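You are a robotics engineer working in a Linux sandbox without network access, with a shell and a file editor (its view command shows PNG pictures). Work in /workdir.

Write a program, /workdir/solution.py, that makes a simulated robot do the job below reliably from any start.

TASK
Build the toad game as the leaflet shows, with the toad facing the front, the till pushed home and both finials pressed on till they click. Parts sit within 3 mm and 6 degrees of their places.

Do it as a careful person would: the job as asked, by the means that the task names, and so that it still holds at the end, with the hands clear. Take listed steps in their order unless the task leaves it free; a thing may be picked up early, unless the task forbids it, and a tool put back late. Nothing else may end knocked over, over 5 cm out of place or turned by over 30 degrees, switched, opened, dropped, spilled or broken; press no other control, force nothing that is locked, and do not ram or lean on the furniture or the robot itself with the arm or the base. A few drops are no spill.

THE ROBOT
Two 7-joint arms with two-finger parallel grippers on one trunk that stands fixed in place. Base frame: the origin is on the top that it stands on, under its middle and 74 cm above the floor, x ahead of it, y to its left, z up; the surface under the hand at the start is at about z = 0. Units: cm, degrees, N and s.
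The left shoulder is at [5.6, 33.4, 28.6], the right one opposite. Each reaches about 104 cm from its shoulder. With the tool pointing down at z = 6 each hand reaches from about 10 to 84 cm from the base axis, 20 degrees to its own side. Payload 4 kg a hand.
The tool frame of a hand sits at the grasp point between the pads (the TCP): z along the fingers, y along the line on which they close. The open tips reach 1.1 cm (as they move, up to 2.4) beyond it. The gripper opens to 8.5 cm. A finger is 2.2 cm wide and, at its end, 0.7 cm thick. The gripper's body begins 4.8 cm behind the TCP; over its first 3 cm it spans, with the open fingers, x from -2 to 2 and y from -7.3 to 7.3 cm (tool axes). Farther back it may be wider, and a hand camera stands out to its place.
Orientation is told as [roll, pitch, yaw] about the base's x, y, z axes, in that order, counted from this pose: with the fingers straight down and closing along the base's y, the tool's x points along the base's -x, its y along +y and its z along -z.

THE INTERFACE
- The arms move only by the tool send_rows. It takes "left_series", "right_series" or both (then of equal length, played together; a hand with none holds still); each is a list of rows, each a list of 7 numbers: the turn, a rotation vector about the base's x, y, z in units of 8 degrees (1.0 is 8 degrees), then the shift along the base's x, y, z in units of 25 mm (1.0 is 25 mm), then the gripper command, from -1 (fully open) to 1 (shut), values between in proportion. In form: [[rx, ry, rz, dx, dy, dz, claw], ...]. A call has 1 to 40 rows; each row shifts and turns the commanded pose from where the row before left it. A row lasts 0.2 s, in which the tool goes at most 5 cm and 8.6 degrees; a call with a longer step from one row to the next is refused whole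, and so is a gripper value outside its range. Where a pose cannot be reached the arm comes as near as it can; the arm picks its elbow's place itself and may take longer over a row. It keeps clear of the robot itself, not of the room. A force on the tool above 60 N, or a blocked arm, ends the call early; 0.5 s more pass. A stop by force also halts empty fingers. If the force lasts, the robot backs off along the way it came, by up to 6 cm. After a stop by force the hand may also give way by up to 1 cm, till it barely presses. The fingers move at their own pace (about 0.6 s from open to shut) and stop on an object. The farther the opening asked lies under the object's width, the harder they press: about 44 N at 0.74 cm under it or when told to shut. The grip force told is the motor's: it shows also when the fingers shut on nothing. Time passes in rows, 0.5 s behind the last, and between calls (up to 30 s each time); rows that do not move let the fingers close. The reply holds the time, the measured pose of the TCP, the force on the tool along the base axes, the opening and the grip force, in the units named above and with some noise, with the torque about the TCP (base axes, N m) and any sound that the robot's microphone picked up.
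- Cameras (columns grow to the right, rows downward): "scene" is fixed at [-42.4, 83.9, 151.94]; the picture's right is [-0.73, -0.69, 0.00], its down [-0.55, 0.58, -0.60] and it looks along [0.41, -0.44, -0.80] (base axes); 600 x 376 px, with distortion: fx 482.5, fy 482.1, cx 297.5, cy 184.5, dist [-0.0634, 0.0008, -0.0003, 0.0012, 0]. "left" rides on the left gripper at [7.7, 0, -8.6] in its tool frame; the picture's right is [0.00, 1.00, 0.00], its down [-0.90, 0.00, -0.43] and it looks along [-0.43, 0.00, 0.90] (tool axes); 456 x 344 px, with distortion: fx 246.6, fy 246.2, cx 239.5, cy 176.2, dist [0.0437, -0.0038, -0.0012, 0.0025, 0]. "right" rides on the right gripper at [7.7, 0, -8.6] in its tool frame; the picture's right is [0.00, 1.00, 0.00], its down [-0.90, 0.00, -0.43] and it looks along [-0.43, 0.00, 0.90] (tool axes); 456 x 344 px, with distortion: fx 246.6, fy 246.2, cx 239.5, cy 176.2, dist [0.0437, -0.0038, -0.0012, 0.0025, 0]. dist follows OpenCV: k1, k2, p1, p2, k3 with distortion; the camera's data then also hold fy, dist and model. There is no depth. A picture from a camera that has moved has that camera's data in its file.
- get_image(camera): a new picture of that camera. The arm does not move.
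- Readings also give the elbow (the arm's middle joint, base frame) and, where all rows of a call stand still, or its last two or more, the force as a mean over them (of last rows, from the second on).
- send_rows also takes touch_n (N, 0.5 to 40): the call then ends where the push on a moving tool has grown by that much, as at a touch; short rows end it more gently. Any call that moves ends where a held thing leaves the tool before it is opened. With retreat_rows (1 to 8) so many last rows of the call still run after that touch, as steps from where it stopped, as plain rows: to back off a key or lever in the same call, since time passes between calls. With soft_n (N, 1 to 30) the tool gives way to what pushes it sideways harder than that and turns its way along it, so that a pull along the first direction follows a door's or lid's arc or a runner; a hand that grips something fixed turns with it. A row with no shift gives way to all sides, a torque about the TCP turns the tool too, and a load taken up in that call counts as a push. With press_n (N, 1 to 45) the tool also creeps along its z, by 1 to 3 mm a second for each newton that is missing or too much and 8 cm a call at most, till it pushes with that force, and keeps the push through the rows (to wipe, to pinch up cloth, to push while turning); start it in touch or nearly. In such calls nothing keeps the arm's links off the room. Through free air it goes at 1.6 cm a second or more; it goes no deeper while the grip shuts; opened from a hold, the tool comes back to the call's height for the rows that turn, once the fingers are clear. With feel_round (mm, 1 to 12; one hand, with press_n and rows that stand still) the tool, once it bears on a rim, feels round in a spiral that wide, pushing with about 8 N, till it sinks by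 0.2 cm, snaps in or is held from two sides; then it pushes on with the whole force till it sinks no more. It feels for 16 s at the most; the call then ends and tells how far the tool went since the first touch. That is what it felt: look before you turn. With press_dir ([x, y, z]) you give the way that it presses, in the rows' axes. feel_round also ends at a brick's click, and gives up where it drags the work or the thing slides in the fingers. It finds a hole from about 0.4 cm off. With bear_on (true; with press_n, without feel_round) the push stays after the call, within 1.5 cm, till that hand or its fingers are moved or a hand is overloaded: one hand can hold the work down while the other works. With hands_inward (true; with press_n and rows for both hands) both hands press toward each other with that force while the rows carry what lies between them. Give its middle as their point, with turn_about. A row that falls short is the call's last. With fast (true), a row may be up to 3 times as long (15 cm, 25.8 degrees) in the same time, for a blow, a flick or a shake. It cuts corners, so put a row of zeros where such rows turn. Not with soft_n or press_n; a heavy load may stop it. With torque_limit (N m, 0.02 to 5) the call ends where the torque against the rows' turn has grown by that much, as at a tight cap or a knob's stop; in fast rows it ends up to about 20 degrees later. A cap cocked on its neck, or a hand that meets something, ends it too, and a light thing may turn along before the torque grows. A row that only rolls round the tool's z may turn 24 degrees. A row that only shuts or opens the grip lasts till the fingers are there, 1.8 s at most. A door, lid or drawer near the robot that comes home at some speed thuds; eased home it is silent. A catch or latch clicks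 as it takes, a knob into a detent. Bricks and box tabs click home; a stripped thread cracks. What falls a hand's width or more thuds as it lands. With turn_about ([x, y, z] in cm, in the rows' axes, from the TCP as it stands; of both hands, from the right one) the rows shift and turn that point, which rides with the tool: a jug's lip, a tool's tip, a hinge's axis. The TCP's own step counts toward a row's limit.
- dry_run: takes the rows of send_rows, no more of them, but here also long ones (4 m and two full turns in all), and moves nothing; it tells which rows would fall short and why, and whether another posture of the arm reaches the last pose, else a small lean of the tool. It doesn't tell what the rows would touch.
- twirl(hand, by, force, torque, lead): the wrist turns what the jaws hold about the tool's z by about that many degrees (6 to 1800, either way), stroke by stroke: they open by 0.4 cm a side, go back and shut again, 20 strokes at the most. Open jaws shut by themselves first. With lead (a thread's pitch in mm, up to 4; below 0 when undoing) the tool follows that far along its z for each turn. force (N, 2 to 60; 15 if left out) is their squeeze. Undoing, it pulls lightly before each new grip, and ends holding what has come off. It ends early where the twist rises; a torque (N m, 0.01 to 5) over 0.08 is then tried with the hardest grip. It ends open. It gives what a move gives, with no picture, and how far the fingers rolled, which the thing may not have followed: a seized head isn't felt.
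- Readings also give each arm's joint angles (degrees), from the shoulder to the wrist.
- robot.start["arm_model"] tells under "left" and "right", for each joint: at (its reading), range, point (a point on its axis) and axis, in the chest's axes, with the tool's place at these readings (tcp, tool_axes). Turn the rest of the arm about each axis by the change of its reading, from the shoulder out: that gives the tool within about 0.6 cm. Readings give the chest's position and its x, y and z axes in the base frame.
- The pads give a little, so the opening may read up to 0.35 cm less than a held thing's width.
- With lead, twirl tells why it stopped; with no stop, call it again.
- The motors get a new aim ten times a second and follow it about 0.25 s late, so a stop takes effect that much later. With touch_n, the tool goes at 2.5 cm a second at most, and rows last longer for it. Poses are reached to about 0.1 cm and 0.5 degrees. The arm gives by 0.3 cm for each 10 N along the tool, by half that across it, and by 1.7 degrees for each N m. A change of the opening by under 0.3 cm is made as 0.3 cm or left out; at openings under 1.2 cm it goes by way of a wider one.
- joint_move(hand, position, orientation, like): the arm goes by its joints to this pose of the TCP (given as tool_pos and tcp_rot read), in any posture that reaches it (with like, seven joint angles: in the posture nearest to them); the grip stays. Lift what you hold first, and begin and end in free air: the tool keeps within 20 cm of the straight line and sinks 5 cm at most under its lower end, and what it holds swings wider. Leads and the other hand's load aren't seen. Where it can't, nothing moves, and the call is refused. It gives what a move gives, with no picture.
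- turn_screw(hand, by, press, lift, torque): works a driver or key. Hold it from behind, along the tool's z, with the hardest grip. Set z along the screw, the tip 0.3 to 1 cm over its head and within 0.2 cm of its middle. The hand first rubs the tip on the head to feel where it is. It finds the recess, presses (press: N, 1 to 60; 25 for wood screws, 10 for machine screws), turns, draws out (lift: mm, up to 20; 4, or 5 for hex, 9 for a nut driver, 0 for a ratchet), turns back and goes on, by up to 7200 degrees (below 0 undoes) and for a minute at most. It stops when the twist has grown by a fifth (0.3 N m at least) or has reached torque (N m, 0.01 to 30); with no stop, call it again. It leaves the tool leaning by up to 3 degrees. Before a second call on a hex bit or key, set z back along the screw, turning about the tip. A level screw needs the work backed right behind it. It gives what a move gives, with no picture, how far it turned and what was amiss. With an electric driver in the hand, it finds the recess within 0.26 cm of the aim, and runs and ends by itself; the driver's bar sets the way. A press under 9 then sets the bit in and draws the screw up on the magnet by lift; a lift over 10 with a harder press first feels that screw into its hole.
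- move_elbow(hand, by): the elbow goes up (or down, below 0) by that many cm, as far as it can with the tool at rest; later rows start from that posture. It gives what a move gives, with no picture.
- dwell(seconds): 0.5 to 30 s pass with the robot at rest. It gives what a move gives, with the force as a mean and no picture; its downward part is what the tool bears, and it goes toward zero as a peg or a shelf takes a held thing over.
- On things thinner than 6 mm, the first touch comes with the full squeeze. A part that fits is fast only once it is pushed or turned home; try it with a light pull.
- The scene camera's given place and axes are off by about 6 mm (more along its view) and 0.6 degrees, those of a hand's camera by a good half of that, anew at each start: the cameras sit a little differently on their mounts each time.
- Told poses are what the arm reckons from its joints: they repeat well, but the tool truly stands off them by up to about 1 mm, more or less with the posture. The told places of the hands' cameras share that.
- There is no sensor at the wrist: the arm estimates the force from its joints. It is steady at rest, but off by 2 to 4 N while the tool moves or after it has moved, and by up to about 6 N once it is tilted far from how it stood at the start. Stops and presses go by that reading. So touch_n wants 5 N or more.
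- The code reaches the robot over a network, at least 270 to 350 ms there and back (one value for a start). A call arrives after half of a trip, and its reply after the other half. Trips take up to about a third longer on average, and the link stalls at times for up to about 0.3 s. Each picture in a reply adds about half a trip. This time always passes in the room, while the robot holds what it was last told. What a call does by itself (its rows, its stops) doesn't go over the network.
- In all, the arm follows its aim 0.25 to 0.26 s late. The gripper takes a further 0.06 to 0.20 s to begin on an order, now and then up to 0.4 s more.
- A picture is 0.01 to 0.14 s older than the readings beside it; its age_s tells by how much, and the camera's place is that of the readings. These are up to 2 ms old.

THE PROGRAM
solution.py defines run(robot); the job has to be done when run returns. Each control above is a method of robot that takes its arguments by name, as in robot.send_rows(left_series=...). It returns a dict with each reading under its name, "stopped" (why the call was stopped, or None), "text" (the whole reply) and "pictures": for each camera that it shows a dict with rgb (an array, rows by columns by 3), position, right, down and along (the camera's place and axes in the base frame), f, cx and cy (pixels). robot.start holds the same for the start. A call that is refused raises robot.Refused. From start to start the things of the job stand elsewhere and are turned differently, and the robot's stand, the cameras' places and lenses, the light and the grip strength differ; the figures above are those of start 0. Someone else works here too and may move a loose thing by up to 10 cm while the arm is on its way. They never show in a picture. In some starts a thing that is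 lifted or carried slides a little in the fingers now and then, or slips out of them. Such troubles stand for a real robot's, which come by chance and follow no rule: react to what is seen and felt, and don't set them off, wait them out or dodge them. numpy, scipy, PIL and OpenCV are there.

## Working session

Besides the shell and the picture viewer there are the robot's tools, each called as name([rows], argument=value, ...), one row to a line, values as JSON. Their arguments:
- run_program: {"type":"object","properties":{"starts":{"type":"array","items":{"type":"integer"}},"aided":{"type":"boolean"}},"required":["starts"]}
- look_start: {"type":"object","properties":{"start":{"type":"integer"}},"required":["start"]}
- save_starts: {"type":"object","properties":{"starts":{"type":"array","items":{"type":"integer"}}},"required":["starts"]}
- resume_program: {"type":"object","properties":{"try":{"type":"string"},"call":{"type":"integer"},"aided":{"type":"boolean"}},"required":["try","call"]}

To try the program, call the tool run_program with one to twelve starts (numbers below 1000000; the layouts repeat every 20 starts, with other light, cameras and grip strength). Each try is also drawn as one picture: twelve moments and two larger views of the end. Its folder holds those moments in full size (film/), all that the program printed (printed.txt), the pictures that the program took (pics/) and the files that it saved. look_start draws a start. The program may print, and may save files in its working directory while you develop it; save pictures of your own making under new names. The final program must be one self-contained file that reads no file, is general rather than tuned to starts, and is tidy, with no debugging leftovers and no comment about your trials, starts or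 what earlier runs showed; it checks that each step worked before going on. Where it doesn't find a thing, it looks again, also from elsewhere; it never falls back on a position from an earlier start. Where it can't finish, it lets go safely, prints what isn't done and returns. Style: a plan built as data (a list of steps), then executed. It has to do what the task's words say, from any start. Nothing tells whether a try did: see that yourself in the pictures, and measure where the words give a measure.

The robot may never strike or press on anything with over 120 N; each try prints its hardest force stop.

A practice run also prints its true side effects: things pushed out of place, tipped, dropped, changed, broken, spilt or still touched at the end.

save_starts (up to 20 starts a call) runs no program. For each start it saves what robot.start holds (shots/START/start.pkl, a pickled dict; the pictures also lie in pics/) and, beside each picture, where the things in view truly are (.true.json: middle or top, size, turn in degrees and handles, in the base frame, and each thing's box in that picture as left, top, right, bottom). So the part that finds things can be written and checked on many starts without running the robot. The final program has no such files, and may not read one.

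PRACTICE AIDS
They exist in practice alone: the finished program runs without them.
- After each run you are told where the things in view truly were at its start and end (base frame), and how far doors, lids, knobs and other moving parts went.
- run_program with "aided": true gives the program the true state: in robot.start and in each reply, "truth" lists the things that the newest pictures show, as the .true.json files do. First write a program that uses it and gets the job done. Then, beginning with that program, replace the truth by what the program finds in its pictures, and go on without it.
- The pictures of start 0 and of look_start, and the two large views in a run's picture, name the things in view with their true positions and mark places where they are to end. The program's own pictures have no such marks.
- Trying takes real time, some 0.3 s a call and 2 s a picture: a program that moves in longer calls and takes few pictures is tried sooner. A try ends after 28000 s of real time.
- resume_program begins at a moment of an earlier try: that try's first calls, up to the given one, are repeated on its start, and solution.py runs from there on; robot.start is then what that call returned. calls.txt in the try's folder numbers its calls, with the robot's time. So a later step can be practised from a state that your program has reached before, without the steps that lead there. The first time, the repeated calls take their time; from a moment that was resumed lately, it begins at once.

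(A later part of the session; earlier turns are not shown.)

run_program(starts=[1,3], aided=true)

```text
start 1: the program ran to its end; ended at 3214 s after 1411 calls; force stops 0; side effects: none; picture: runs/007_start1/film.png
truly, at the start (base frame, cm): toad game cabinet middle [37.2, 11.1, 7.9], turned 4.0 degrees; back wall middle [34.0, 39.5, 5.0], turned 0.0 degrees; side wall middle [34.0, 34.0, 4.6], turned 0.0 degrees; side wall middle [34.0, 28.5, 4.6], turned 0.0 degrees; brass toad middle [36.6, -10.9, 3.5], turned -86.0 degrees; brass mill middle [43.0, -10.5, 1.9], turned -86.0 degrees; brass bridge middle [37.7, -18.1, 2.7], turned 4.0 degrees; brass bridge middle [38.1, -23.3, 2.7], turned 4.0 degrees; score till middle [29.0, -17.5, 2.3], turned -86.0 degrees; brass finial middle [44.1, -18.9, 2.4], turned -86.0 degrees; brass finial middle [44.4, -23.4, 2.4], turned -86.0 degrees; toad game leaflet middle [60.9, -22.7, 13.3], turned -90.0 degrees; brass parts board middle [35.5, -17.0, 1.0], turned -86.0 degrees; wall board rack middle [34.0, 34.0, 1.1], turned -90.0 degrees
truly, at the end (base frame, cm): toad game cabinet middle [34.4, 14.5, 7.9], turned 8.0 degrees; back wall middle [35.0, 16.2, 7.4], turned -3.0 degrees; side wall middle [32.0, 1.5, 1.1], turned -134.0 degrees; side wall middle [24.7, 13.2, 10.8], turned 98.0 degrees; brass toad middle [38.3, 26.2, 1.6], turned -1.0 degrees; brass mill middle [35.2, 10.0, 8.8], turned -172.0 degrees; brass bridge middle [29.1, 9.6, 8.3], turned 8.0 degrees; brass bridge middle [40.9, 11.2, 8.3], turned 6.0 degrees; score till middle [29.0, -17.5, 2.3], turned -86.0 degrees; brass finial middle [44.1, -18.9, 2.4], turned -86.0 degrees; brass finial middle [44.4, -23.4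, 2.4], turned -86.0 degrees; wall board rack middle [33.4, 36.3, 1.1], turned -86.0 degrees
w<find_cabinet 
3154#1387 l transit<view 13  [31.97 -11.91 38.02] e [0.03 -0.09 -0.02] 0.3 F [1 0 3] g 8.51 q [64 29 9 54 -4 97 -57] 
3154#1388 LOOK 402 l view<find_cabinet 
3154#1388    find_furnishing cabinet False (1.1s)
3159#1389 l transit<view 13  [31.92 23.91 38.05] e [0.08 0.09 -0.05] 0.3 F [-0 -2 2] g 8.51 q [53 -7 29 99 3 87 -114] 
3159#1390 LOOK 403 l view<find_cabinet 
3164#1391 l transit<view 13  [32.05 24.07 38.03] e [-0.05 -0.07 -0.03] 0.3 F [-1 -1 2] g 8.51 q [63 -8 38 99 5 88 -26] 
3164#1392 LOOK 404 l view<find_cabinet 
3164#1392    find_furnishing cabinet False (1.6s)
till: the cabinet can't be found
3169#1393 l transit<view 13  [34.38 14.39 38.04] e [0.04 0.01 -0.04] 0.4 F [0 1 2] g 8.51 q [59 3 28 90 -1 87 -122] 
3169#1394 LOOK 405 l view<find_cabinet 
3173#1395 l transit<view 13  [34.36 14.43 38.01] e [0.06 -0.03 -0.01] 0.3 F [2 -0 3] g 8.51 q [53 3 22 90 -1 87 -32] 
3173#1396 LOOK 406 l view<find_cabinet 
3173#1396    find_furnishing cabinet False (0.5s)
3178#1397 l transit<view 13  [32.05 4.92 38.03] e [-0.05 0.08 -0.03] 0.5 F [0 -0 2] g 8.51 q [64 9 21 83 -3 88 -134] 
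3178#1398 LOOK 407 l view<find_cabinet 
3182#1399 l transit<view 13  [32.10 5.08 38.04] e [-0.10 -0.08 -0.04] 0.4 F [-0 -0 3] g 8.51 q [58 9 14 83 -2 88 -44] 
3182#1400 LOOK 408 l view<find_cabinet 
3182#1400    find_furnishing cabinet False (0.9s)
3187#1401 l transit<view 13  [31.94 -12.00 37.95] e [0.06 0.00 0.05] 0.3 F [0 -1 2] g 8.51 q [72 30 25 54 -12 98 -142] 
3187#1402 LOOK 409 l view<find_cabinet 
3191#1403 l transit<view 13  [31.92 -11.95 38.00] e [0.08 -0.05 0.00] 0.4 F [-0 -1 2] g 8.51 q [63 30 8 54 -4 97 -57] 
3191#1404 LOOK 410 l view<find_cabinet 
3191#1404    find_furnishing cabinet False (1.3s)
3197#1405 l transit<view 13  [32.06 23.97 38.04] e [-0.06 0.03 -0.04] 0.3 F [-1 0 1] g 8.51 q [48 -7 25 99 3 87 -113] 
3197#1406 LOOK 411 l view<find_cabinet 
3202#1407 l transit<view 13  [32.02 24.04 38.04] e [-0.02 -0.04 -0.04] 0.2 F [-0 0 2] g 8.51 q [57 -7 33 99 4 88 -25] 
3202#1408 LOOK 412 l view<find_cabinet 
3202#1408    find_furnishing cabinet False (1.6s)
till: the cabinet can't be found
3202#1408    install ======== till False (55.2s)
Not done: till
3206#1409 l transit<park 7  [33.01 50.03 35.98] e [-0.01 -0.03 0.02] 0.2 F [0 -1 2] g 8.51 q [63 -13 81 98 13 85 17] 
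3207#1410 l transit<park 1  [33.01 50.03 35.98] e [0.00 0.00 0.00] 0.3 F [0 -0 2] g 8.51 q [62 -13 81 98 13 84 17] 
3214#1411 JOINT_MOVE left [33 50 36] [-60 2 -29 95 1 83 31]
3214#1411 END

start 3: the program ran to its end; ended at 568 s after 268 calls; force stops 0; side effects: sp back is still touched; picture: runs/007_start3/film.png
truly, at the start (base frame, cm): toad game cabinet middle [37.0, 8.6, 7.9], turned -15.0 degrees; back wall middle [34.0, 39.5, 5.0], turned 0.0 degrees; side wall middle [34.0, 34.0, 4.6], turned 0.0 degrees; side wall middle [34.0, 28.5, 4.6], turned 0.0 degrees; brass toad middle [36.1, -11.0, 3.5], turned -90.0 degrees; brass mill middle [42.5, -11.0, 1.9], turned -90.0 degrees; brass bridge middle [36.7, -18.2, 2.7], turned 0.0 degrees; brass bridge middle [35.2, -25.5, 2.7], turned -11.0 degrees; score till middle [25.9, -15.6, 2.3], turned 102.0 degrees; brass finial middle [41.8, -18.1, 1.9], turned -98.0 degrees; brass finial middle [43.0, -24.0, 2.4], turned -90.0 degrees; toad game leaflet middle [59.9, -27.3, 13.3], turned -90.0 degrees; brass parts board middle [34.5, -17.0, 1.0], turned -90.0 degrees; wall board rack middle [34.0, 34.0, 1.1], turned -90.0 degrees
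truly, at the end (base frame, cm): toad game cabinet middle [36.5, 9.5, 7.9], turned -11.0 degrees; back wall middle [30.7, 50.0, 34.5], turned 0.0 degrees; side wall middle [34.0, 34.0, 4.6], turned 0.0 degrees; side wall middle [34.0, 28.5, 4.6], turned 0.0 degrees; brass toad middle [36.9, 11.8, 9.1], turned -11.0 degrees; brass mill middle [35.6, 4.9, 8.8], turned 169.0 degrees; brass bridge middle [29.8, 6.5, 8.3], turned 168.0 degrees; brass bridge middle [41.6, 4.2, 8.3], turned 169.0 degrees; score till middle [25.9, -15.6, 2.3], turned 102.0 degrees; brass finial middle [42.0, -18.1, 1.9], turned -59.0 degrees; brass finial middle [43.0, -24.0, 2.4], turned -90.0 degrees; wall board rack middle [34.0, 34.0, 1.1], turned -90.0 degrees; toad game leaflet middle [59.9, -27.3, 13.3], turned -90.0 degrees
ght side wall: there is no place to set the part down
right side wall: there is no place to set the part down
right side wall: there is no place to set the part down
right side wall: there is no place to set the part down
right side wall: there is no place to set the part down
534#267    install ======== right side wall False (8.6s)
Not done: right side wall
left finial: there is no place to set the part down
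left finial: there is no place to set the part down
left finial: there is no place to set the part down
left finial: there is no place to set the part down
left finial: there is no place to set the part down
left finial: there is no place to set the part down
left finial: there is no place to set the part down
left finial: there is no place to set the part down
left finial: there is no place to set the part down
left finial: there is no place to set the part down
left finial: there is no place to set the part down
left finial: there is no place to set the part down
534#267    install ======== left finial False (8.6s)
Not done: left finial
right finial: there is no place to set the part down
right finial: there is no place to set the part down
right finial: there is no place to set the part down
right finial: there is no place to set the part down
right finial: there is no place to set the part down
right finial: there is no place to set the part down
right finial: there is no place to set the part down
right finial: there is no place to set the part down
right finial: there is no place to set the part down
right finial: there is no place to set the part down
right finial: there is no place to set the part down
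right finial: there is no place to set the part down
534#267    install ======== right finial False (6.0s)
Not done: right finial
till: there is no place to set the part down
till: there is no place to set the part down
till: there is no place to set the part down
till: there is no place to set the part down
till: there is no place to set the part down
till: there is no place to set the part down
till: there is no place to set the part down
till: there is no place to set the part down
till: there is no place to set the part down
till: there is no place to set the part down
till: there is no place to set the part down
till: there is no place to set the part down
534#267    install ======== till False (6.6s)
Not done: till
568#268 l transit<park 13  [33.09 50.00 35.95] e [-0.09 0.00 0.05] 0.3 F [1 -0 -1] g 0.79 q [-24 1 8 96 0 83 32] 
568#268 END
```

```bash
cd /workdir; grep -n "install ====" runs/007_start3/printed.txt | head -5; head -150 runs/007_start3/printed.txt | cut -c1-215
```

```text
95:136#61    install ======== toad True (2.9s)
129:174#85    install ======== mill True (2.0s)
168:227#112    install ======== left bridge True (2.1s)
242:327#158    install ======== right bridge True (1.6s)
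445:534#267    install ======== back wall False (10.7s)
2#1 r transit<view 5  [33.98 -21.90 42.01] e [0.02 -0.10 -0.01] 0.2 F [2 -1 -0] g 8.51 q [-59 14 -99 86 14 96 142] 
2#2 LOOK 1 r view<survey 
4#3 l transit<view 5  [33.99 27.94 42.02] e [0.01 0.06 -0.02] 0.3 F [-0 -1 -1] g 8.51 q [-29 -4 -35 89 -2 94 174] 
4#4 LOOK 2 l view<survey 
4#4    find_furnishing cabinet [36.5 8.4 7.9] (0.6s)
17#6 r transit<park 49  [33.01 -49.98 36.01] e [-0.01 -0.02 -0.01] 0.3 F [2 2 0] g 8.51 q [-150 -6 -108 94 -6 84 -137] 
25#7 l transit<view 37  [36.63 6.56 26.08] e [-0.13 -0.16 -0.08] 0.5 F [-0 -0 2] g 8.51 q [22 18 -26 96 9 68 -140] 
25#8 LOOK 3 l view<calibrate 
29#9 l transit<view 13  [34.53 8.37 25.94] e [-0.03 0.03 0.06] 0.4 F [0 -1 3] g 8.51 q [4 18 -48 100 14 68 -56] 
29#10 LOOK 4 l view<calibrate 
29#10    measure cabinet calibrate<calibrate [0.53 0.36 0.00 0.00 0.00 0.55 0.56 0.13 0.07 -0.26 0.15 -0.14] sd [0.03 0.03 0.00 0.00 0.00 0.20] sup 0.89
29#10    find_furnishing board [34.6 -16.8 1.0] (0.1s)
29#10    find_furnishing rack [34.2 33.8 1.1] (0.1s)
29#10    find_furnishing leaflet [59.6 -26.6 13.2] (0.3s)
33#11 l transit<view 6  [34.29 33.83 25.43] e [-0.09 0.02 -0.03] 0.2 F [-0 1 1] g 8.51 q [-34 1 -32 116 1 63 1] 
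33#12 LOOK 5 l view<explore 
38#13 l transit<view 13  [34.10 33.87 25.40] e [0.10 -0.02 0.00] 0.2 F [0 -2 1] g 8.51 q [-34 1 -32 116 1 63 91] 
38#14 LOOK 6 l view<explore 
38#14    find_parts back wall[34.1 39.7 5.0]/0 side wall[33.9 34.2 4.6]/0 side wall[33.9 28.7 4.6]/0 (1.1s)
38#14    measure back wall refine<explore [-0.06 -0.10 0.00 0.00 0.00 -0.02] sd [0.01 0.01 0.00 0.00 0.00 0.07] sup 0.76
38#14    measure side wall refine<explore [0.09 -0.05 0.00 0.00 0.00 -1.66] sd [0.02 0.01 0.00 0.00 0.00 0.11] sup 0.78
38#14    measure side wall refine<explore [0.18 -0.02 0.00 0.00 0.00 -0.06] sd [0.01 0.01 0.00 0.00 0.00 0.09] sup 0.94
42#15 l transit<park 5  [32.96 50.05 36.01] e [0.04 -0.05 -0.01] 0.2 F [0 0 -0] g 8.51 q [-47 1 -15 95 0 83 122] 
43#16 r transit<view 1  [32.99 -49.96 36.02] e [0.02 -0.02 -0.01] 0.2 F [2 2 0] g 8.51 q [-150 -6 -108 94 -6 84 -137] 
52#17 JOINT_MOVE right [37 7 34] [35 32 -29 76 15 76 26]
54#18 r transit<view 3  [37.03 6.64 25.95] e [0.00 0.12 0.05] 0.4 F [0 -1 0] g 8.51 q [42 30 -17 77 9 74 31] 
54#19 LOOK 7 r view<calibrate 
58#20 r transit<view 13  [35.09 8.80 25.94] e [-0.06 -0.04 0.06] 0.4 F [2 -0 -1] g 8.51 q [57 29 3 76 -2 74 -54] 
58#21 LOOK 8 r view<calibrate 
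58#21    measure cabinet calibrate<calibrate [-0.13 -0.13 0.00 0.00 0.00 -0.07 0.19 0.04 0.24 -0.22 -0.31 0.17] sd [0.03 0.03 0.00 0.00 0.00 0.15] sup 0.89
58#21    find_furnishing board [34.9 -16.8 1.0] (0.1s)
58#21    find_furnishing rack [34.2 34.1 1.1] (0.1s)
58#21    find_furnishing leaflet [59.9 -26.8 13.2] (0.3s)
61#22 r transit<view 6  [34.87 -16.83 25.41] e [0.03 0.03 -0.01] 0.4 F [2 -0 -0] g 8.51 q [36 6 8 110 -1 63 -28] 
61#23 LOOK 9 r view<explore 
66#24 r transit<view 21  [34.92 -16.86 25.43] e [-0.02 0.06 -0.03] 0.5 F [1 -1 0] g 8.51 q [23 7 -7 110 1 63 120] 
66#25 LOOK 10 r view<explore 
66#25    find_parts back wall[34.0 39.6 5.0]/0 side wall[34.0 34.1 4.6]/0 side wall[34.0 28.6 4.6]/0 till[25.9 -15.5 2.3]/0 toad[36.0 -11.0 3.5]/0 mill[42.5 -10.9 1.9]/0 finial[43.0 -24.0 2.4]/0 finial[41.7 -18.1 1.
66#25    measure till refine<explore [-0.05 -0.06 0.00 0.00 0.00 0.61] sd [0.01 0.01 0.00 0.00 0.00 0.14] sup 0.56
66#25    measure toad refine<explore [-0.00 0.03 0.00 0.00 0.00 -1.83] sd [0.01 0.01 0.00 0.00 0.00 0.56] sup 0.43
66#25    measure mill refine<explore [-0.12 -0.05 0.00 0.00 0.00 -3.94] sd [0.01 0.01 0.00 0.00 0.00 0.41] sup 0.45
66#25    measure finial refine<explore [-0.05 -0.02 0.00 0.00 0.00 -0.84] sd [0.01 0.01 0.00 0.00 0.00 4.66] sup 0.72
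66#25    measure finial refine<explore [-0.11 0.01 0.00 -0.30 0.65 4.47] sd [0.02 0.01 0.05 1.35 3.77 1.23] sup 0.61
66#25    measure bridge refine<explore [0.05 0.04 0.00 0.00 0.00 -0.42] sd [0.01 0.01 0.00 0.00 0.00 0.49] sup 0.64
66#25    measure bridge refine<explore [0.06 -0.01 0.00 0.00 0.00 2.12] sd [0.02 0.01 0.00 0.00 0.00 0.35] sup 0.69
78#26 r transit<pick_up 21  [36.25 -10.93 12.04] e [-0.09 -0.05 -0.07] 0.3 F [1 0 1] g 8.51 q [52 25 21 116 -14 41 -24] 
78#27 LOOK 11 r pick_up<fetch 
78#27    measure toad refine<confirm [0.01 -0.06 0.00 0.00 0.00 1.51] sd [0.02 0.01 0.00 0.00 0.00 0.55] sup 0.46
80#28 r set_fingers<pick_up 1  [36.20 -10.91 12.03] e [0.05 -0.02 0.01] 0.2 F [1 -0 1] g 5.25 
82#29 r close_in<pick_up 3  [36.16 -11.11 8.80] e [0.01 0.07 0.05] 0.2 F [2 1 -0] g 5.21 
83#30 r close_in<pick_up 1  [36.12 -11.00 8.83] e [0.05 -0.04 0.02] 0.2 F [2 1 -0] g 5.21 
84#31 r close_in<pick_up 1  [36.23 -11.05 8.89] e [-0.06 0.01 -0.04] 0.5 F [2 0 -0] g 5.21 
87#32 r pick_up<fetch 10 {'touch_n': 8} [36.10 -11.08 4.01] e [0.07 0.04 -0.04] 0.3 F [-0 -1 0] g 5.21 
88#33 r set_fingers<pick_up 1  [36.11 -11.06 4.01] e [-0.01 -0.02 0.00] 0.1 F [0 -0 0] g 3.6 
90#34 r pick_up<fetch 4  [36.10 -10.98 6.55] e [0.01 -0.08 -0.04] 0.0 F [2 1 -2] g 3.6 
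92#35 r transit<lower_in 17  [36.14 -11.03 17.35] e [1.45 22.11 4.65] 74.7 F [2 -0 0] g 0.0 q [53 19 22 112 -9 50 -27]  stopped in row 4 (right hand): the held thing left the tool; the commanded pose is now the meas
toad: the toad slipped out of the fingers
94#36 r transit<view 2  [36.05 -11.09 25.42] e [0.03 0.06 -0.02] 0.2 F [1 -0 -0] g 8.48 q [54 12 23 104 -5 65 -30] 
94#37 LOOK 12 r view<explore 
99#38 r transit<view 21  [36.09 -11.03 25.40] e [-0.01 -0.00 0.00] 0.5 F [0 1 -1] g 8.48 q [36 12 -0 103 0 64 114] 
99#39 LOOK 13 r view<explore 
99#39    find_parts back wall[34.0 39.6 5.0]/0 side wall[34.0 34.1 4.6]/0 side wall[34.0 28.6 4.6]/0 till[25.8 -15.5 2.3]/0 mill[42.4 -11.0 1.9]/0 finial[42.9 -24.0 2.4]/0 finial[41.6 -18.1 1.9]/101 bridge[35.1 -25.
99#39    measure toad refine<explore [-0.00 0.06 0.00 0.00 0.00 2.01] sd [0.02 0.01 0.00 0.00 0.00 0.56] sup 0.41
106#40 r transit<pick_up 23  [36.07 -12.17 11.99] e [0.10 0.10 -0.02] 0.5 F [1 -1 0] g 8.48 q [59 25 32 118 -20 42 -32] 
106#41 LOOK 14 r pick_up<fetch 
106#41    measure toad refine<confirm [0.03 0.00 0.00 0.00 0.00 0.74] sd [0.02 0.01 0.00 0.00 0.00 0.53] sup 0.41
108#42 r set_fingers<pick_up 1  [36.07 -12.15 12.02] e [0.00 -0.02 -0.03] 0.2 F [0 -1 -0] g 5.21 
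110#43 r close_in<pick_up 3  [36.11 -12.10 8.91] e [0.09 0.03 -0.06] 0.4 F [1 1 0] g 5.21 
110#44 r close_in<pick_up 1  [36.23 -12.06 8.81] e [-0.03 -0.01 0.04] 0.2 F [2 2 0] g 5.21 
112#45 r close_in<pick_up 1  [36.23 -12.06 8.82] e [-0.03 -0.01 0.03] 0.2 F [2 2 0] g 5.21 
114#46 r pick_up<fetch 10 {'touch_n': 8} [36.25 -12.13 3.95] e [-0.05 0.06 0.02] 0.3 F [2 -1 0] g 5.21 
116#47 r set_fingers<pick_up 1  [36.26 -12.10 3.99] e [-0.01 -0.03 -0.04] 0.0 F [2 -2 0] g 3.6 
118#48 r pick_up<fetch 4  [36.27 -12.11 6.40] e [-0.01 0.01 0.09] 0.0 F [2 1 -4] g 3.6 
122#49 r transit<lower_in 19  [37.52 11.24 21.97] e [0.10 -0.04 0.03] 0.2 F [2 -0 -3] g 3.6 q [61 36 13 73 -8 72 26] 
122#50 LOOK 15 r sight<lower_in held true-believed (tool) [0.17 0.04 -0.07] tilt 0 yaw -16.0 vs -15.6
122#50    measure cabinet track_cabinet<sight [-0.03 -0.03 0.00 0.00 0.00 0.03] sd [0.01 0.01 0.00 0.00 0.00 0.05] sup 0.71
122#50    measure toad track_part<sight [0.15 0.02 -0.01 0.08 0.33 0.09] sd [0.02 0.01 0.02 0.20 0.44 0.31] sup 0.30
125#51 r lower_in<deliver 4  [37.57 11.00 11.47] e [-0.03 0.04 -0.09] 0.5 F [2 -0 -1] g 3.6 
125#52 LOOK 16 r sight<lower_in held true-believed (tool) [0.04 -0.01 -0.06] tilt 0 yaw -15.0 vs -15.3
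125#52    measure cabinet track_cabinet<sight [0.04 -0.02 0.00 0.00 0.00 -0.02] sd [0.01 0.01 0.00 0.00 0.00 0.05] sup 0.76
125#52    measure toad track_part<sight [-0.00 -0.00 -0.03 -0.03 1.10 -0.01] sd [0.02 0.01 0.02 0.24 0.50 0.34] sup 0.29
126#53 r close_in<lower_in 1  [37.58 11.05 10.41] e [0.00 0.01 0.08] 0.4 F [3 0 -3] g 3.6 
127#54 r close_in<lower_in 1  [37.53 11.12 10.56] e [0.05 -0.06 -0.07] 0.3 F [2 0 -3] g 3.6 
128#55 r close_in<lower_in 1  [37.62 11.02 10.48] e [-0.04 0.04 0.01] 0.3 F [2 1 -2] g 3.6 
128#55    short_by 0.94 (0.0s)
130#56 r lower_in<deliver 4 {'touch_n': 7} [37.57 11.04 9.63] e [0.01 0.02 -0.59] 0.3 F [1 0 -2] g 3.6 TOUCH
130#56    short_by 0.09 (0.0s)
130#56    short_by 0.09 (0.0s)
132#57 r set_fingers<release 1  [37.59 11.06 9.66] e [-0.02 -0.02 -0.03] 0.0 F [1 0 0] g 5.25 
133#58 r finish<deliver 4  [37.57 11.02 12.65] e [0.02 0.04 0.01] 0.0 F [0 2 1] g 5.25 
135#59 r finish<deliver 4  [37.58 10.99 24.00] e [-0.01 0.03 0.00] 0.0 F [0 -0 0] g 5.25 
136#60 r set_fingers<finish 1  [37.58 11.02 23.96] e [0.00 -0.03 0.04] 0.0 F [0 -0 1] g 8.51 
136#61 LOOK 17 r finish<deliver 
136#61    measure cabinet track_cabinet<finish [-0.03 0.04 0.00 0.00 0.00 0.05] sd [0.01 0.01 0.00 0.00 0.00 0.06] sup 0.73
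136#61    install ======== toad True (2.9s)
142#62 r transit<pick_up 15  [42.42 -11.01 20.03] e [-0.02 0.02 -0.03] 0.3 F [2 1 -1] g 8.51 q [23 22 -10 100 5 58 144] 
143#63 r transit<pick_up 3  [42.31 -10.98 11.29] e [0.09 -0.01 0.05] 0.4 F [1 1 0] g 8.51 q [24 30 -10 106 8 44 141] 
143#64 LOOK 18 r pick_up<fetch 
143#64    measure mill refine<confirm [0.07 -0.05 0.00 0.00 0.00 0.90] sd [0.01 0.01 0.00 0.00 0.00 0.38] sup 0.33
145#65 r set_fingers<pick_up 1  [42.33 -11.01 11.34] e [-0.02 0.03 -0.05] 0.1 F [1 1 0] g 7.03 
147#66 r close_in<pick_up 5  [42.52 -10.99 5.20] e [-0.06 -0.05 0.04] 0.3 F [2 0 -1] g 7.03 
148#67 r close_in<pick_up 1  [42.42 -11.10 5.31] e [0.04 0.06 -0.07] 0.5 F [1 -0 -0] g 7.03 
149#68 r close_in<pick_up 1  [42.49 -10.99 5.18] e [-0.03 -0.05 0.06] 0.4 F [2 0 0] g 7.03 
151#69 r pick_up<fetch 4 {'touch_n': 8} [42.42 -11.11 3.30] e [0.04 0.07 0.04] 0.3 F [1 1 -0] g 7.03 
153#70 r set_fingers<pick_up 1  [42.47 -11.08 3.35] e [-0.05 -0.03 -0.05] 0.0 F [1 0 -0] g 5.41 
154#71 r pick_up<fetch 4  [42.44 -11.07 5.85] e [0.03 -0.01 0.00] 0.1 F [1 1 0] g 5.41 
160#72 r transit<lower_in 21  [35.69 4.24 22.00] e [-0.03 -0.06 0.00] 0.3 F [2 1 -1] g 5.41 q [57 27 9 88 -4 65 27] 
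161#73 r transit<lower_in 1  [35.63 4.20 19.94] e [0.03 -0.02 0.01] 0.3 F [1 -0 -1] g 5.41 q [57 28 9 90 -4 62 27] 
161#74 LOOK 19 r sight<lower_in held true-believed (tool) [0.06 -0.00 -0.02] tilt 45 yaw 164.0 vs -15.7
161#74    measure cabinet track_cabinet<sight [0.04 -0.01 0.00 0.00 0.00 -0.01] sd [0.01 0.01 0.00 0.00 0.00 0.06] sup 1.00
161#74    measure mill track_part<sight [-0.04 0.05 0.02 -0.05 -0.15 0.09] sd [0.02 0.01 0.02 0.27 0.60 0.29] sup 0.68
163#75 r lower_in<deliver 3  [35.71 4.17 12.52] e [-0.05 0.05 0.01] 0.4 F [2 1 2] g 5.41 
163#76 LOOK 20 r sight<lower_in held true-believed (tool) [0.06 0.04 -0.07] tilt 45 yaw 164.0 vs -15.8
163#76    measure cabinet track_cabinet<sight [-0.02 -0.01 0.00 0.00 0.00 0.00] sd [0.01 0.01 0.00 0.00 0.00 0.05] sup 0.93
163#76    measure mill track_part<sight [-0.00 -0.01 0.00 0.00 0.99 -0.12] sd [0.02 0.01 0.02 0.28 0.59 0.31] sup 0.59
164#77 r close_in<lower_in 1  [35.60 4.29 11.70] e [0.05 -0.06 -0.02] 0.2 F [2 -0 0] g 5.41 
165#78 r close_in<lower_in 1  [35.70 4.15 11.68] e [-0.05 0.08 -0.00] 0.3 F [1 0 0] g 5.41 
166#79 r close_in<lower_in 1  [35.61 4.26 11.68] e [0.04 -0.03 -0.00] 0.3 F [1 1 1] g 5.41 
166#79    short_by 1.40 (0.0s)
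168#80 r lower_in<deliver 5 {'touch_n': 7} [35.71 4.26 10.22] e [-0.06 -0.03 -0.44] 0.3 F [2 0 2] g 5.41 TOUCH
168#80    short_by -0.06 (0.0s)
168#80    short_by -0.06 (0.0s)
170#81 r set_fingers<release 1  [35.71 4.26 10.21] e [0.00 0.00 0.01] 0.0 F [2 0 2] g 7.03 
171#82 r finish<deliver 4  [35.67 4.22 13.29] e [0.04 0.04 -0.08] 0.0 F [1 -0 -1] g 7.03 
173#83 r finish<deliver 4  [35.69 4.21 23.99] e [-0.02 0.01 0.01] 0.1 F [0 1 -1] g 7.03 
174#84 r set_fingers<finish 1  [35.70 4.21 23.96] e [-0.01 0.00 0.03] 0.1 F [0 1 -1] g 8.51 
174#85 LOOK 21 r finish<deliver 
174#85    measure cabinet track_cabinet<finish [-0.00 0.03 0.00 0.00 0.00 -0.01] sd [0.01 0.01 0.00 0.00 0.00 0.06] sup 0.95
174#85    install ======== mill True (2.0s)
180#86 r transit<pick_up 15  [36.57 -18.14 19.97] e [0.04 -0.04 0.03] 0.4 F [1 1 -1] g 8.51 q [18 12 -10 115 3 53 152] 
181#87 r transit<pick_up 2  [36.55 -18.15 13.60] e [0.06 -0.03 0.05] 0.4 F [0 0 0] g 8.51 q [20 19 -7 120 3 41 152] 
181#88 LOOK 22 r pick_up<fetch 
181#88    measure bridge refine<confirm [0.05 -0.05 0.00 0.00 0.00 -0.21] sd [0.02 0.01 0.00 0.00 0.00 0.34] sup 0.77
183#89 r set_fingers<pick_up 1  [36.54 -18.13 13.68] e [0.01 -0.02 -0.08] 0.2 F [1 0 0] g 3.0 
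185#90 r close_in<pick_up 5  [36.74 -18.22 7.53] e [-0.08 -0.01 0.04] 0.4 F [2 0 1] g 3.0 
186#91 r close_in<pick_up 1  [36.62 -18.28 7.57] e [0.04 0.05 0.00] 0.4 F [2 -0 -0] g 2.97 
187#92 r close_in<pick_up 1  [36.65 -18.27 7.55] e [0.01 0.04 0.02] 0.2 F [2 -0 -1] g 2.97 
189#93 r pick_up<fetch 4 {'touch_n': 8} [36.62 -18.18 5.67] e [0.04 -0.05 -0.02] 0.5 F [2 -1 -2] g 2.97 
190#94 r set_fingers<pick_up 1  [36.64 -18.17 5.70] e [-0.02 -0.01 -0.03] 0.5 F [2 -0 -1] g 1.39 
192#95 r pick_up<fetch 4  [36.67 -18.17 8.17] e [-0.03 0.00 0.03] 0.0 F [1 0 -0] g 1.39 
199#96 r transit<lower_in 33  [29.87 6.11 23.97] e [0.15 0.06 0.03] 0.5 F [2 -1 -1] g 1.39 q [69 24 15 90 -6 68 -68] 
200#97 r transit<lower_in 1  [30.10 6.21 23.47] e [-0.08 -0.04 -0.07] 0.3 F [1 0 -1] g 1.39 q [68 24 15 90 -7 67 -68] 
200#98 LOOK 23 r sight<lower_in held true-believed (tool) [0.17 0.02 0.28] tilt 0 yaw 164.0 vs 164.4
200#98    measure cabinet track_cabinet<sight [-0.02 0.00 0.00 0.00 0.00 -0.00] sd [0.01 0.01 0.00 0.00 0.00 0.07] sup 0.92
200#98    measure bridge track_part<sight [0.10 0.07 0.02 0.19 0.24 -0.67] sd [0.04 0.01 0.03 0.23 0.95 0.32] sup 0.89
202#99 r lower_in<deliver 3  [29.93 6.26 13.06] e [0.01 0.01 0.06] 0.1 F [1 0 -2] g 1.39 
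202#100 LOOK 24 r sight<lower_in held true-believed (tool) [-0.02 -0.11 0.27] tilt 0 yaw 164.0 vs 164.6
202#100    measure cabinet track_cabinet<sight [0.02 -0.04 0.00 0.00 0.00 -0.09] sd [0.01 0.01 0.00 0.00 0.00 0.05] sup 0.81
202#100    measure bridge track_part<sight [-0.04 0.00 0.01 -0.00 -0.13 -0.13] sd [0.04 0.01 0.03 0.21 0.95 0.34] sup 0.85
204#101 r close_in<lower_in 1  [30.02 6.21 12.26] e [-0.03 0.03 0.01] 0.5 F [2 0 -1] g 1.39 
```

```bash
cd /workdir && ls && wc -l src/* && cat build.py && cat src/a_base.py src/b_shape.py src/c_models.py
```

```text
build.py
dev.py
ex1.py
geo.py
lib0.py
lib1.py
lib2.py
m1.py
m2.py
m3.py
m4.py
m5.py
m6.py
m7.py
m8.py
m9.py
pics
runs
shots
solution.py
src
start0
t1.py
t2.py
t3.py
t4.py
t5.py
t6.py
t_kin.py
tmp
viz.py
   85 src/a_base.py
  146 src/b_shape.py
  122 src/c2_parts.py
   61 src/c_models.py
  299 src/d_view.py
  174 src/e_scene.py
   72 src/k_kin.py
  123 src/l_arm.py
  123 src/m_plan.py
  383 src/n_job.py
   68 src/z_dev.py
 1656 total
import sys,glob,os
files=sorted(glob.glob('/workdir/src/*.py'))
if 'final' in sys.argv: files=[f for f in files if 'z_dev' not in f]
files.sort(key=lambda f:os.path.basename(f).replace('c2_','c_z'))
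text='\n\n\n'.join(open(f).read().strip('\n') for f in files)+'\n'
compile(text,'solution.py','exec'); open('/workdir/solution.py','w').write(text); print(len(text.split('\n')),'lines')
"""Builds the toad game (sapo) with a two-armed robot.

Lengths are in cm, angles in degrees, forces in N; poses are 4 x 4 matrices.
"""
import itertools
from collections import namedtuple
from dataclasses import dataclass
from functools import cached_property, lru_cache

import cv2
import numpy as np
from scipy.spatial import ConvexHull
from scipy.spatial.transform import Rotation

# ---------------------------------------------------------------------------
# Poses
# ---------------------------------------------------------------------------

X, Y, Z = np.eye(3)
DOWN = np.diag([-1.0, 1.0, -1.0, 1.0])      # the tool with its fingers straight down
inv = np.linalg.inv


def length(v):
    return np.linalg.norm(v, axis=-1)


def unit(v):
    v = np.asarray(v, float)
    return v / np.maximum(length(v), 1e-12)[..., None]


def shift(*offset):
    pose = np.eye(4)
    pose[:3, 3] = np.ravel(offset)
    return pose


def turn(axis, angle=1.0):
    pose = np.eye(4)
    pose[:3, :3] = cv2.Rodrigues(np.radians(np.asarray(axis, float) * angle))[0]
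    return pose


def about(point, motion):
    """The motion, carried out about a point instead of the origin."""
    return shift(point) @ motion @ shift(-np.asarray(point))


def apply(pose, points):
    return np.asarray(points, float) @ pose[:3, :3].T + pose[:3, 3]


def rotvec(pose):
    return Rotation.from_matrix(pose[:3, :3]).as_rotvec(degrees=True)


def apart(a, b):
    """Distance and angle between two poses."""
    return length(a[:3, 3] - b[:3, 3]), length(rotvec(inv(a) @ b))


def blend(a, b, share):
    pose = turn(rotvec(b @ inv(a)), share) @ a
    pose[:3, 3] = a[:3, 3] + share * (b[:3, 3] - a[:3, 3])
    return pose


def align(a, b):
    """The least turn that takes direction a to direction b."""
    axis = np.cross(unit(a), unit(b))
    if length(axis) < 1e-8:
        return np.eye(4) if np.dot(a, b) > 0 else turn(unit(np.cross(a, [0.3, 0.5, 0.8])), 180)
    return turn(unit(axis), np.degrees(np.arctan2(length(axis), unit(a) @ unit(b))))


def heading(direction):
    return np.degrees(np.arctan2(direction[1], direction[0]))


def slope(direction):
    """Angle between a direction and the vertical."""
    return np.degrees(np.arccos(np.clip(unit(direction)[2], -1, 1)))


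# ---------------------------------------------------------------------------
# Shapes
# ---------------------------------------------------------------------------

def box(xs, ys, zs):
    return np.array(list(itertools.product(xs, ys, zs)), float)


def slab(profile, half):
    """A profile of (x, z) points, drawn out along y."""
    return np.array([(x, y, z) for x, z in profile for y in (-half, half)])


def lathe(profile, sides=16):
    """A profile of (radius, z) points, swept round z."""
    angles = np.linspace(0, 2 * np.pi, sides, endpoint=False)
    grow = 1 + (1 - np.cos(np.pi / sides)) * 2 / 3
    return np.array([(r * grow * np.cos(a), r * grow * np.sin(a), z) for r, z in profile for a in angles])


def ball(middle, radii, sides=14):
    angles = np.linspace(0, np.pi, sides // 2, endpoint=False) + np.pi / sides
    grow = 1 + (1 - np.cos(np.pi / sides)) * 2 / 3
    return lathe(grow * np.c_[np.sin(angles), np.cos(angles)], sides) * radii + middle


def rod(start, end, radius, sides=10):
    axis = np.subtract(end, start)
    return apply(shift(start) @ align(Z, axis), lathe([(radius, 0), (radius, length(axis))], sides))


def both_sides(*solids):
    return [solid * (side, 1, 1) for solid in solids for side in (-1, 1)]


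Body = namedtuple("Body", "shape pose")
Patch = namedtuple("Patch", "colour points normal")
Edges = namedtuple("Edges", "points tangents first second colours")


def mark(colour, outline):
    """A flat patch on a face, its outline counter-clockwise as seen from outside."""
    outline = np.array(outline, float)
    return Patch(colour, outline, unit(np.cross(outline[1] - outline[0], outline[2] - outline[1])))


class Shape:
    """A rigid thing: convex solids, listed by colour, and marks on them. Dark marks are holes."""

    def __init__(self, spacing, marks=(), **solids):
        self.spacing, self.marks = spacing, list(marks)
        self.hulls = [ConvexHull(solid) for group in solids.values() for solid in group]
        colours = [colour for colour, group in solids.items() for _ in group]
        self.solids = [Patch(colour, hull.points[hull.vertices], None) for colour, hull in zip(colours, self.hulls)]
        planes = [np.unique(hull.equations.round(5), axis=0) for hull in self.hulls]
        self.planes = np.vstack(planes)
        self.starts = np.cumsum([0] + [len(p) for p in planes[:-1]])
        self.corners = np.vstack([solid.points for solid in self.solids])
        self.low, self.high = self.corners.min(0), self.corners.max(0)
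        self.middle = (self.low + self.high) / 2
        self.radius = length(self.corners - self.middle).max()

    def distance(self, points):
        """A lower bound of each point's distance, below zero inside."""
        heights = points @ self.planes[:, :3].T + self.planes[:, 3]
        return np.maximum.reduceat(heights, self.starts, axis=1).min(1)

    def entry(self, eye, targets):
        """At which share of the way from the eye to each target the ray enters."""
        shares = np.full(len(targets), np.inf)
        near = length(np.cross(unit(targets - eye), self.middle - eye)) < self.radius
        if near.any():
            rates = ((targets[near] - eye) @ self.planes[:, :3].T + 1e-12).astype(np.float32)
            cuts = -(self.planes[:, :3] @ eye + self.planes[:, 3]).astype(np.float32) / rates
            enter = np.maximum.reduceat(np.where(rates < 0, cuts, -np.inf), self.starts, axis=1)
            leave = np.minimum.reduceat(np.where(rates > 0, cuts, np.inf), self.starts, axis=1)
            shares[near] = np.where((enter < leave) & (enter > 0), enter, np.inf).min(1)
        return shares

    def along(self, start, end, first, second, colour):
        count = max(1, round(length(end - start) / self.spacing))
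        return [(start + share * (end - start), unit(end - start), first, second, colour)
                for share in (np.arange(count) + 0.5) / count]

    @cached_property
    def edges(self):
        """Points along the open edges, each with its two faces' normals."""
        rims, rows = [], []
        for hole in self.marks:
            if hole.colour == "dark":
                for start, end in zip(hole.points, np.roll(hole.points, -1, 0)):
                    rims += self.along(start, end, hole.normal, np.cross(hole.normal, unit(end - start)), "cream")
        for hull, solid in zip(self.hulls, self.solids):
            normals = hull.equations[:, :3]
            for face, neighbours in enumerate(hull.neighbors):
                for corner, other in enumerate(neighbours):
                    if other > face and normals[face] @ normals[other] < 0.99999:
                        start, end = hull.points[np.delete(hull.simplices[face], corner)]
                        rows += self.along(start, end, normals[face], normals[other], solid.colour)
        edges = Edges(*map(np.array, zip(*rims, *rows)))
        ways = edges.first + edges.second, edges.first - edges.second, edges.second - edges.first
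        keep = np.all([self.distance(edges.points + 0.02 * unit(way)) > -0.001 for way in ways], axis=0)
        keep[:len(rims)] = True
        return Edges(*(column[keep] for column in edges))

    @cached_property
    def skin(self):
        """Points spread over the surface."""
        points = [self.corners]
        for hull in self.hulls:
            for triangle in hull.points[hull.simplices]:
                steps = int(np.ceil(length(triangle - np.roll(triangle, 1, 0)).max() / self.spacing))
                i, j = np.triu_indices(steps + 1)
                points.append(np.c_[i, j - i, steps - j] @ triangle / steps)
        points = np.vstack(points)
        points = points[np.unique(np.round(points / self.spacing), axis=0, return_index=True)[1]]
        return points[self.distance(points) > -0.05]


def clearance(movers, obstacles, enough):
    """How far some bodies stay from others; it isn't worked out beyond what is enough."""
    least = enough
    for shape, pose in movers:
        middle = apply(pose, shape.middle)
        for other, place in obstacles:
            if length(apply(place, other.middle) - middle) < shape.radius + other.radius + enough:
                points = apply(inv(place) @ pose, shape.skin)
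                points = points[np.all((points > other.low - enough) & (points < other.high + enough), axis=1)]
                least = min(least, other.distance(points).min()) if len(points) else least
    return least


def lowest(shape, pose):
    return apply(pose, shape.corners)[:, 2].min()


def patches(bodies):
    """The bodies' solids and marks in their places, in the order in which they cover each other from above."""
    placed = []
    for shape, pose in bodies:
        solids = [solid._replace(points=apply(pose, solid.points)) for solid in shape.solids]
        placed += sorted(solids, key=lambda solid: solid.points[:, 2].max())
        placed += [Patch(colour, apply(pose, points), pose[:3, :3] @ normal) for colour, points, normal in shape.marks]
    return placed


# ---------------------------------------------------------------------------
# The kit. Each thing's x runs to the right and its y to the back of the game.
# ---------------------------------------------------------------------------

DECK, POST_TOP = 7.0, 15.0
HOLES = [(x, y) for x in (-6, 6) for y in (4.6, 0.2, -4.2)] + [(0, -4.6)]
HOLE_RADIUS = 1.1
RECESSES = [(0, 2.6, 1.88, 1.88)] + [(x, -4.2, 0.38, 0.78) for x in (-7.8, -4.2, 4.2, 7.8)]


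def cabinet_shape():
    circle = lathe([(HOLE_RADIUS, DECK)], 20)
    square = np.array([(-1, -1, 0), (1, -1, 0), (1, 1, 0), (-1, 1, 0)])
    holes = ([mark("dark", circle + (x, y, 0)) for x, y in HOLES]
             + [mark("dark", square * (w, d, 0) + (x, y, DECK)) for x, y, w, d in RECESSES])
    low, tall = (DECK, 10.0), (DECK, POST_TOP)
    posts = both_sides(
        box((8.8, 11), (-9, -7.42), low), box((8.8, 9.42), (-7.42, -6.8), low),
        box((10.38, 11), (-7.42, -6.8), low), box((9.42, 11), (7.42, 9), tall),
        box((8.8, 9.42), (8.38, 9), tall), box((8.8, 9.42), (6.8, 7.42), tall),
        box((10.38, 11), (6.8, 7.42), tall))
    fittings = both_sides(box((1.8, 2.2), (-5.4, -3.8), (DECK, 8.6)), box((1.8, 2.2), (-5.4, -4.95), (8.6, 9.6)),
                          box((1.8, 2.2), (-4.25, -3.8), (8.6, 9.6)), rod((9.9, 7.9, POST_TOP), (9.9, 7.9, 15.8), 0.3))
    return Shape(0.4, holes, cream=[box((-11, 11), (-9, 9), (6.2, DECK))], brass=fittings,
                 green=posts + [box((-11, 11), (-9, 9), (0, 6.2))])


CABINET = cabinet_shape()


def fingertip(gap):
    """How far the fingertips reach beyond the grasp point at this opening."""
    return np.sqrt(5.75 ** 2 - (gap / 2 - 0.57) ** 2) - 3.3


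@lru_cache(None)
def gripper_shapes(gap):
    """The fingers and the rest of the hand, in the tool frame."""
    inner, tip = gap / 2, fingertip(gap)

    def link(start, end, width):
        ring = lathe([(0.65, 0)], 8)[:, :2]
        return apply(turn(Z, 90), slab(np.vstack([ring + start, ring + end]), width))

    knuckle, heel = (inner + 0.75, tip - 4.4), (inner + 2.35, tip - 4.9)
    crank = (np.interp(gap, (0, 2.5, 8.5), (5.3, 5.75, 6.25)), np.interp(gap, (0, 2.5, 8.5), (-6.0, -6.7, -8.4)))
    finger = [box((-1.1, 1.1), (inner, inner + 0.7), (tip - 3.75, tip)),
              box((-0.8, 0.8), (inner + 0.6, inner + 1.3), (tip - 4.4, tip - 0.7))]
    links = [link(knuckle, (1.32, -7.6), 1.95), link(knuckle, heel, 1.4), link(heel, crank, 1.4),
             link(crank, (3.1, -8.3), 1.0)]
    rest = [apply(turn(Z, 90), slab([(-2, -4.7), (2, -4.7), (4.1, -8), (-4.1, -8), (3.7, -10), (-3.7, -10)], 1.6)),
            lathe([(3.8, -9.8), (3.8, -22)], 12), lathe([(4.7, -22), (4.7, -35)], 12),
            box((-5.6, -3.3), (-1.8, 1.8), (-11.7, -8.1)), box((3.5, 8.1), (-4.8, 4.8), (-16.5, -13.6)),
            slab([(6.4, -9.0), (8.8, -8.0), (9.8, -10.3), (7.4, -11.3), (3.5, -12.3), (3.5, -11.3)], 1.8)]

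    def pair(solids):
        return [solid * (1, side, 1) for solid in solids for side in (-1, 1)]

    return Shape(0.35, black=pair(finger)), Shape(0.9, black=pair(links) + rest)
```

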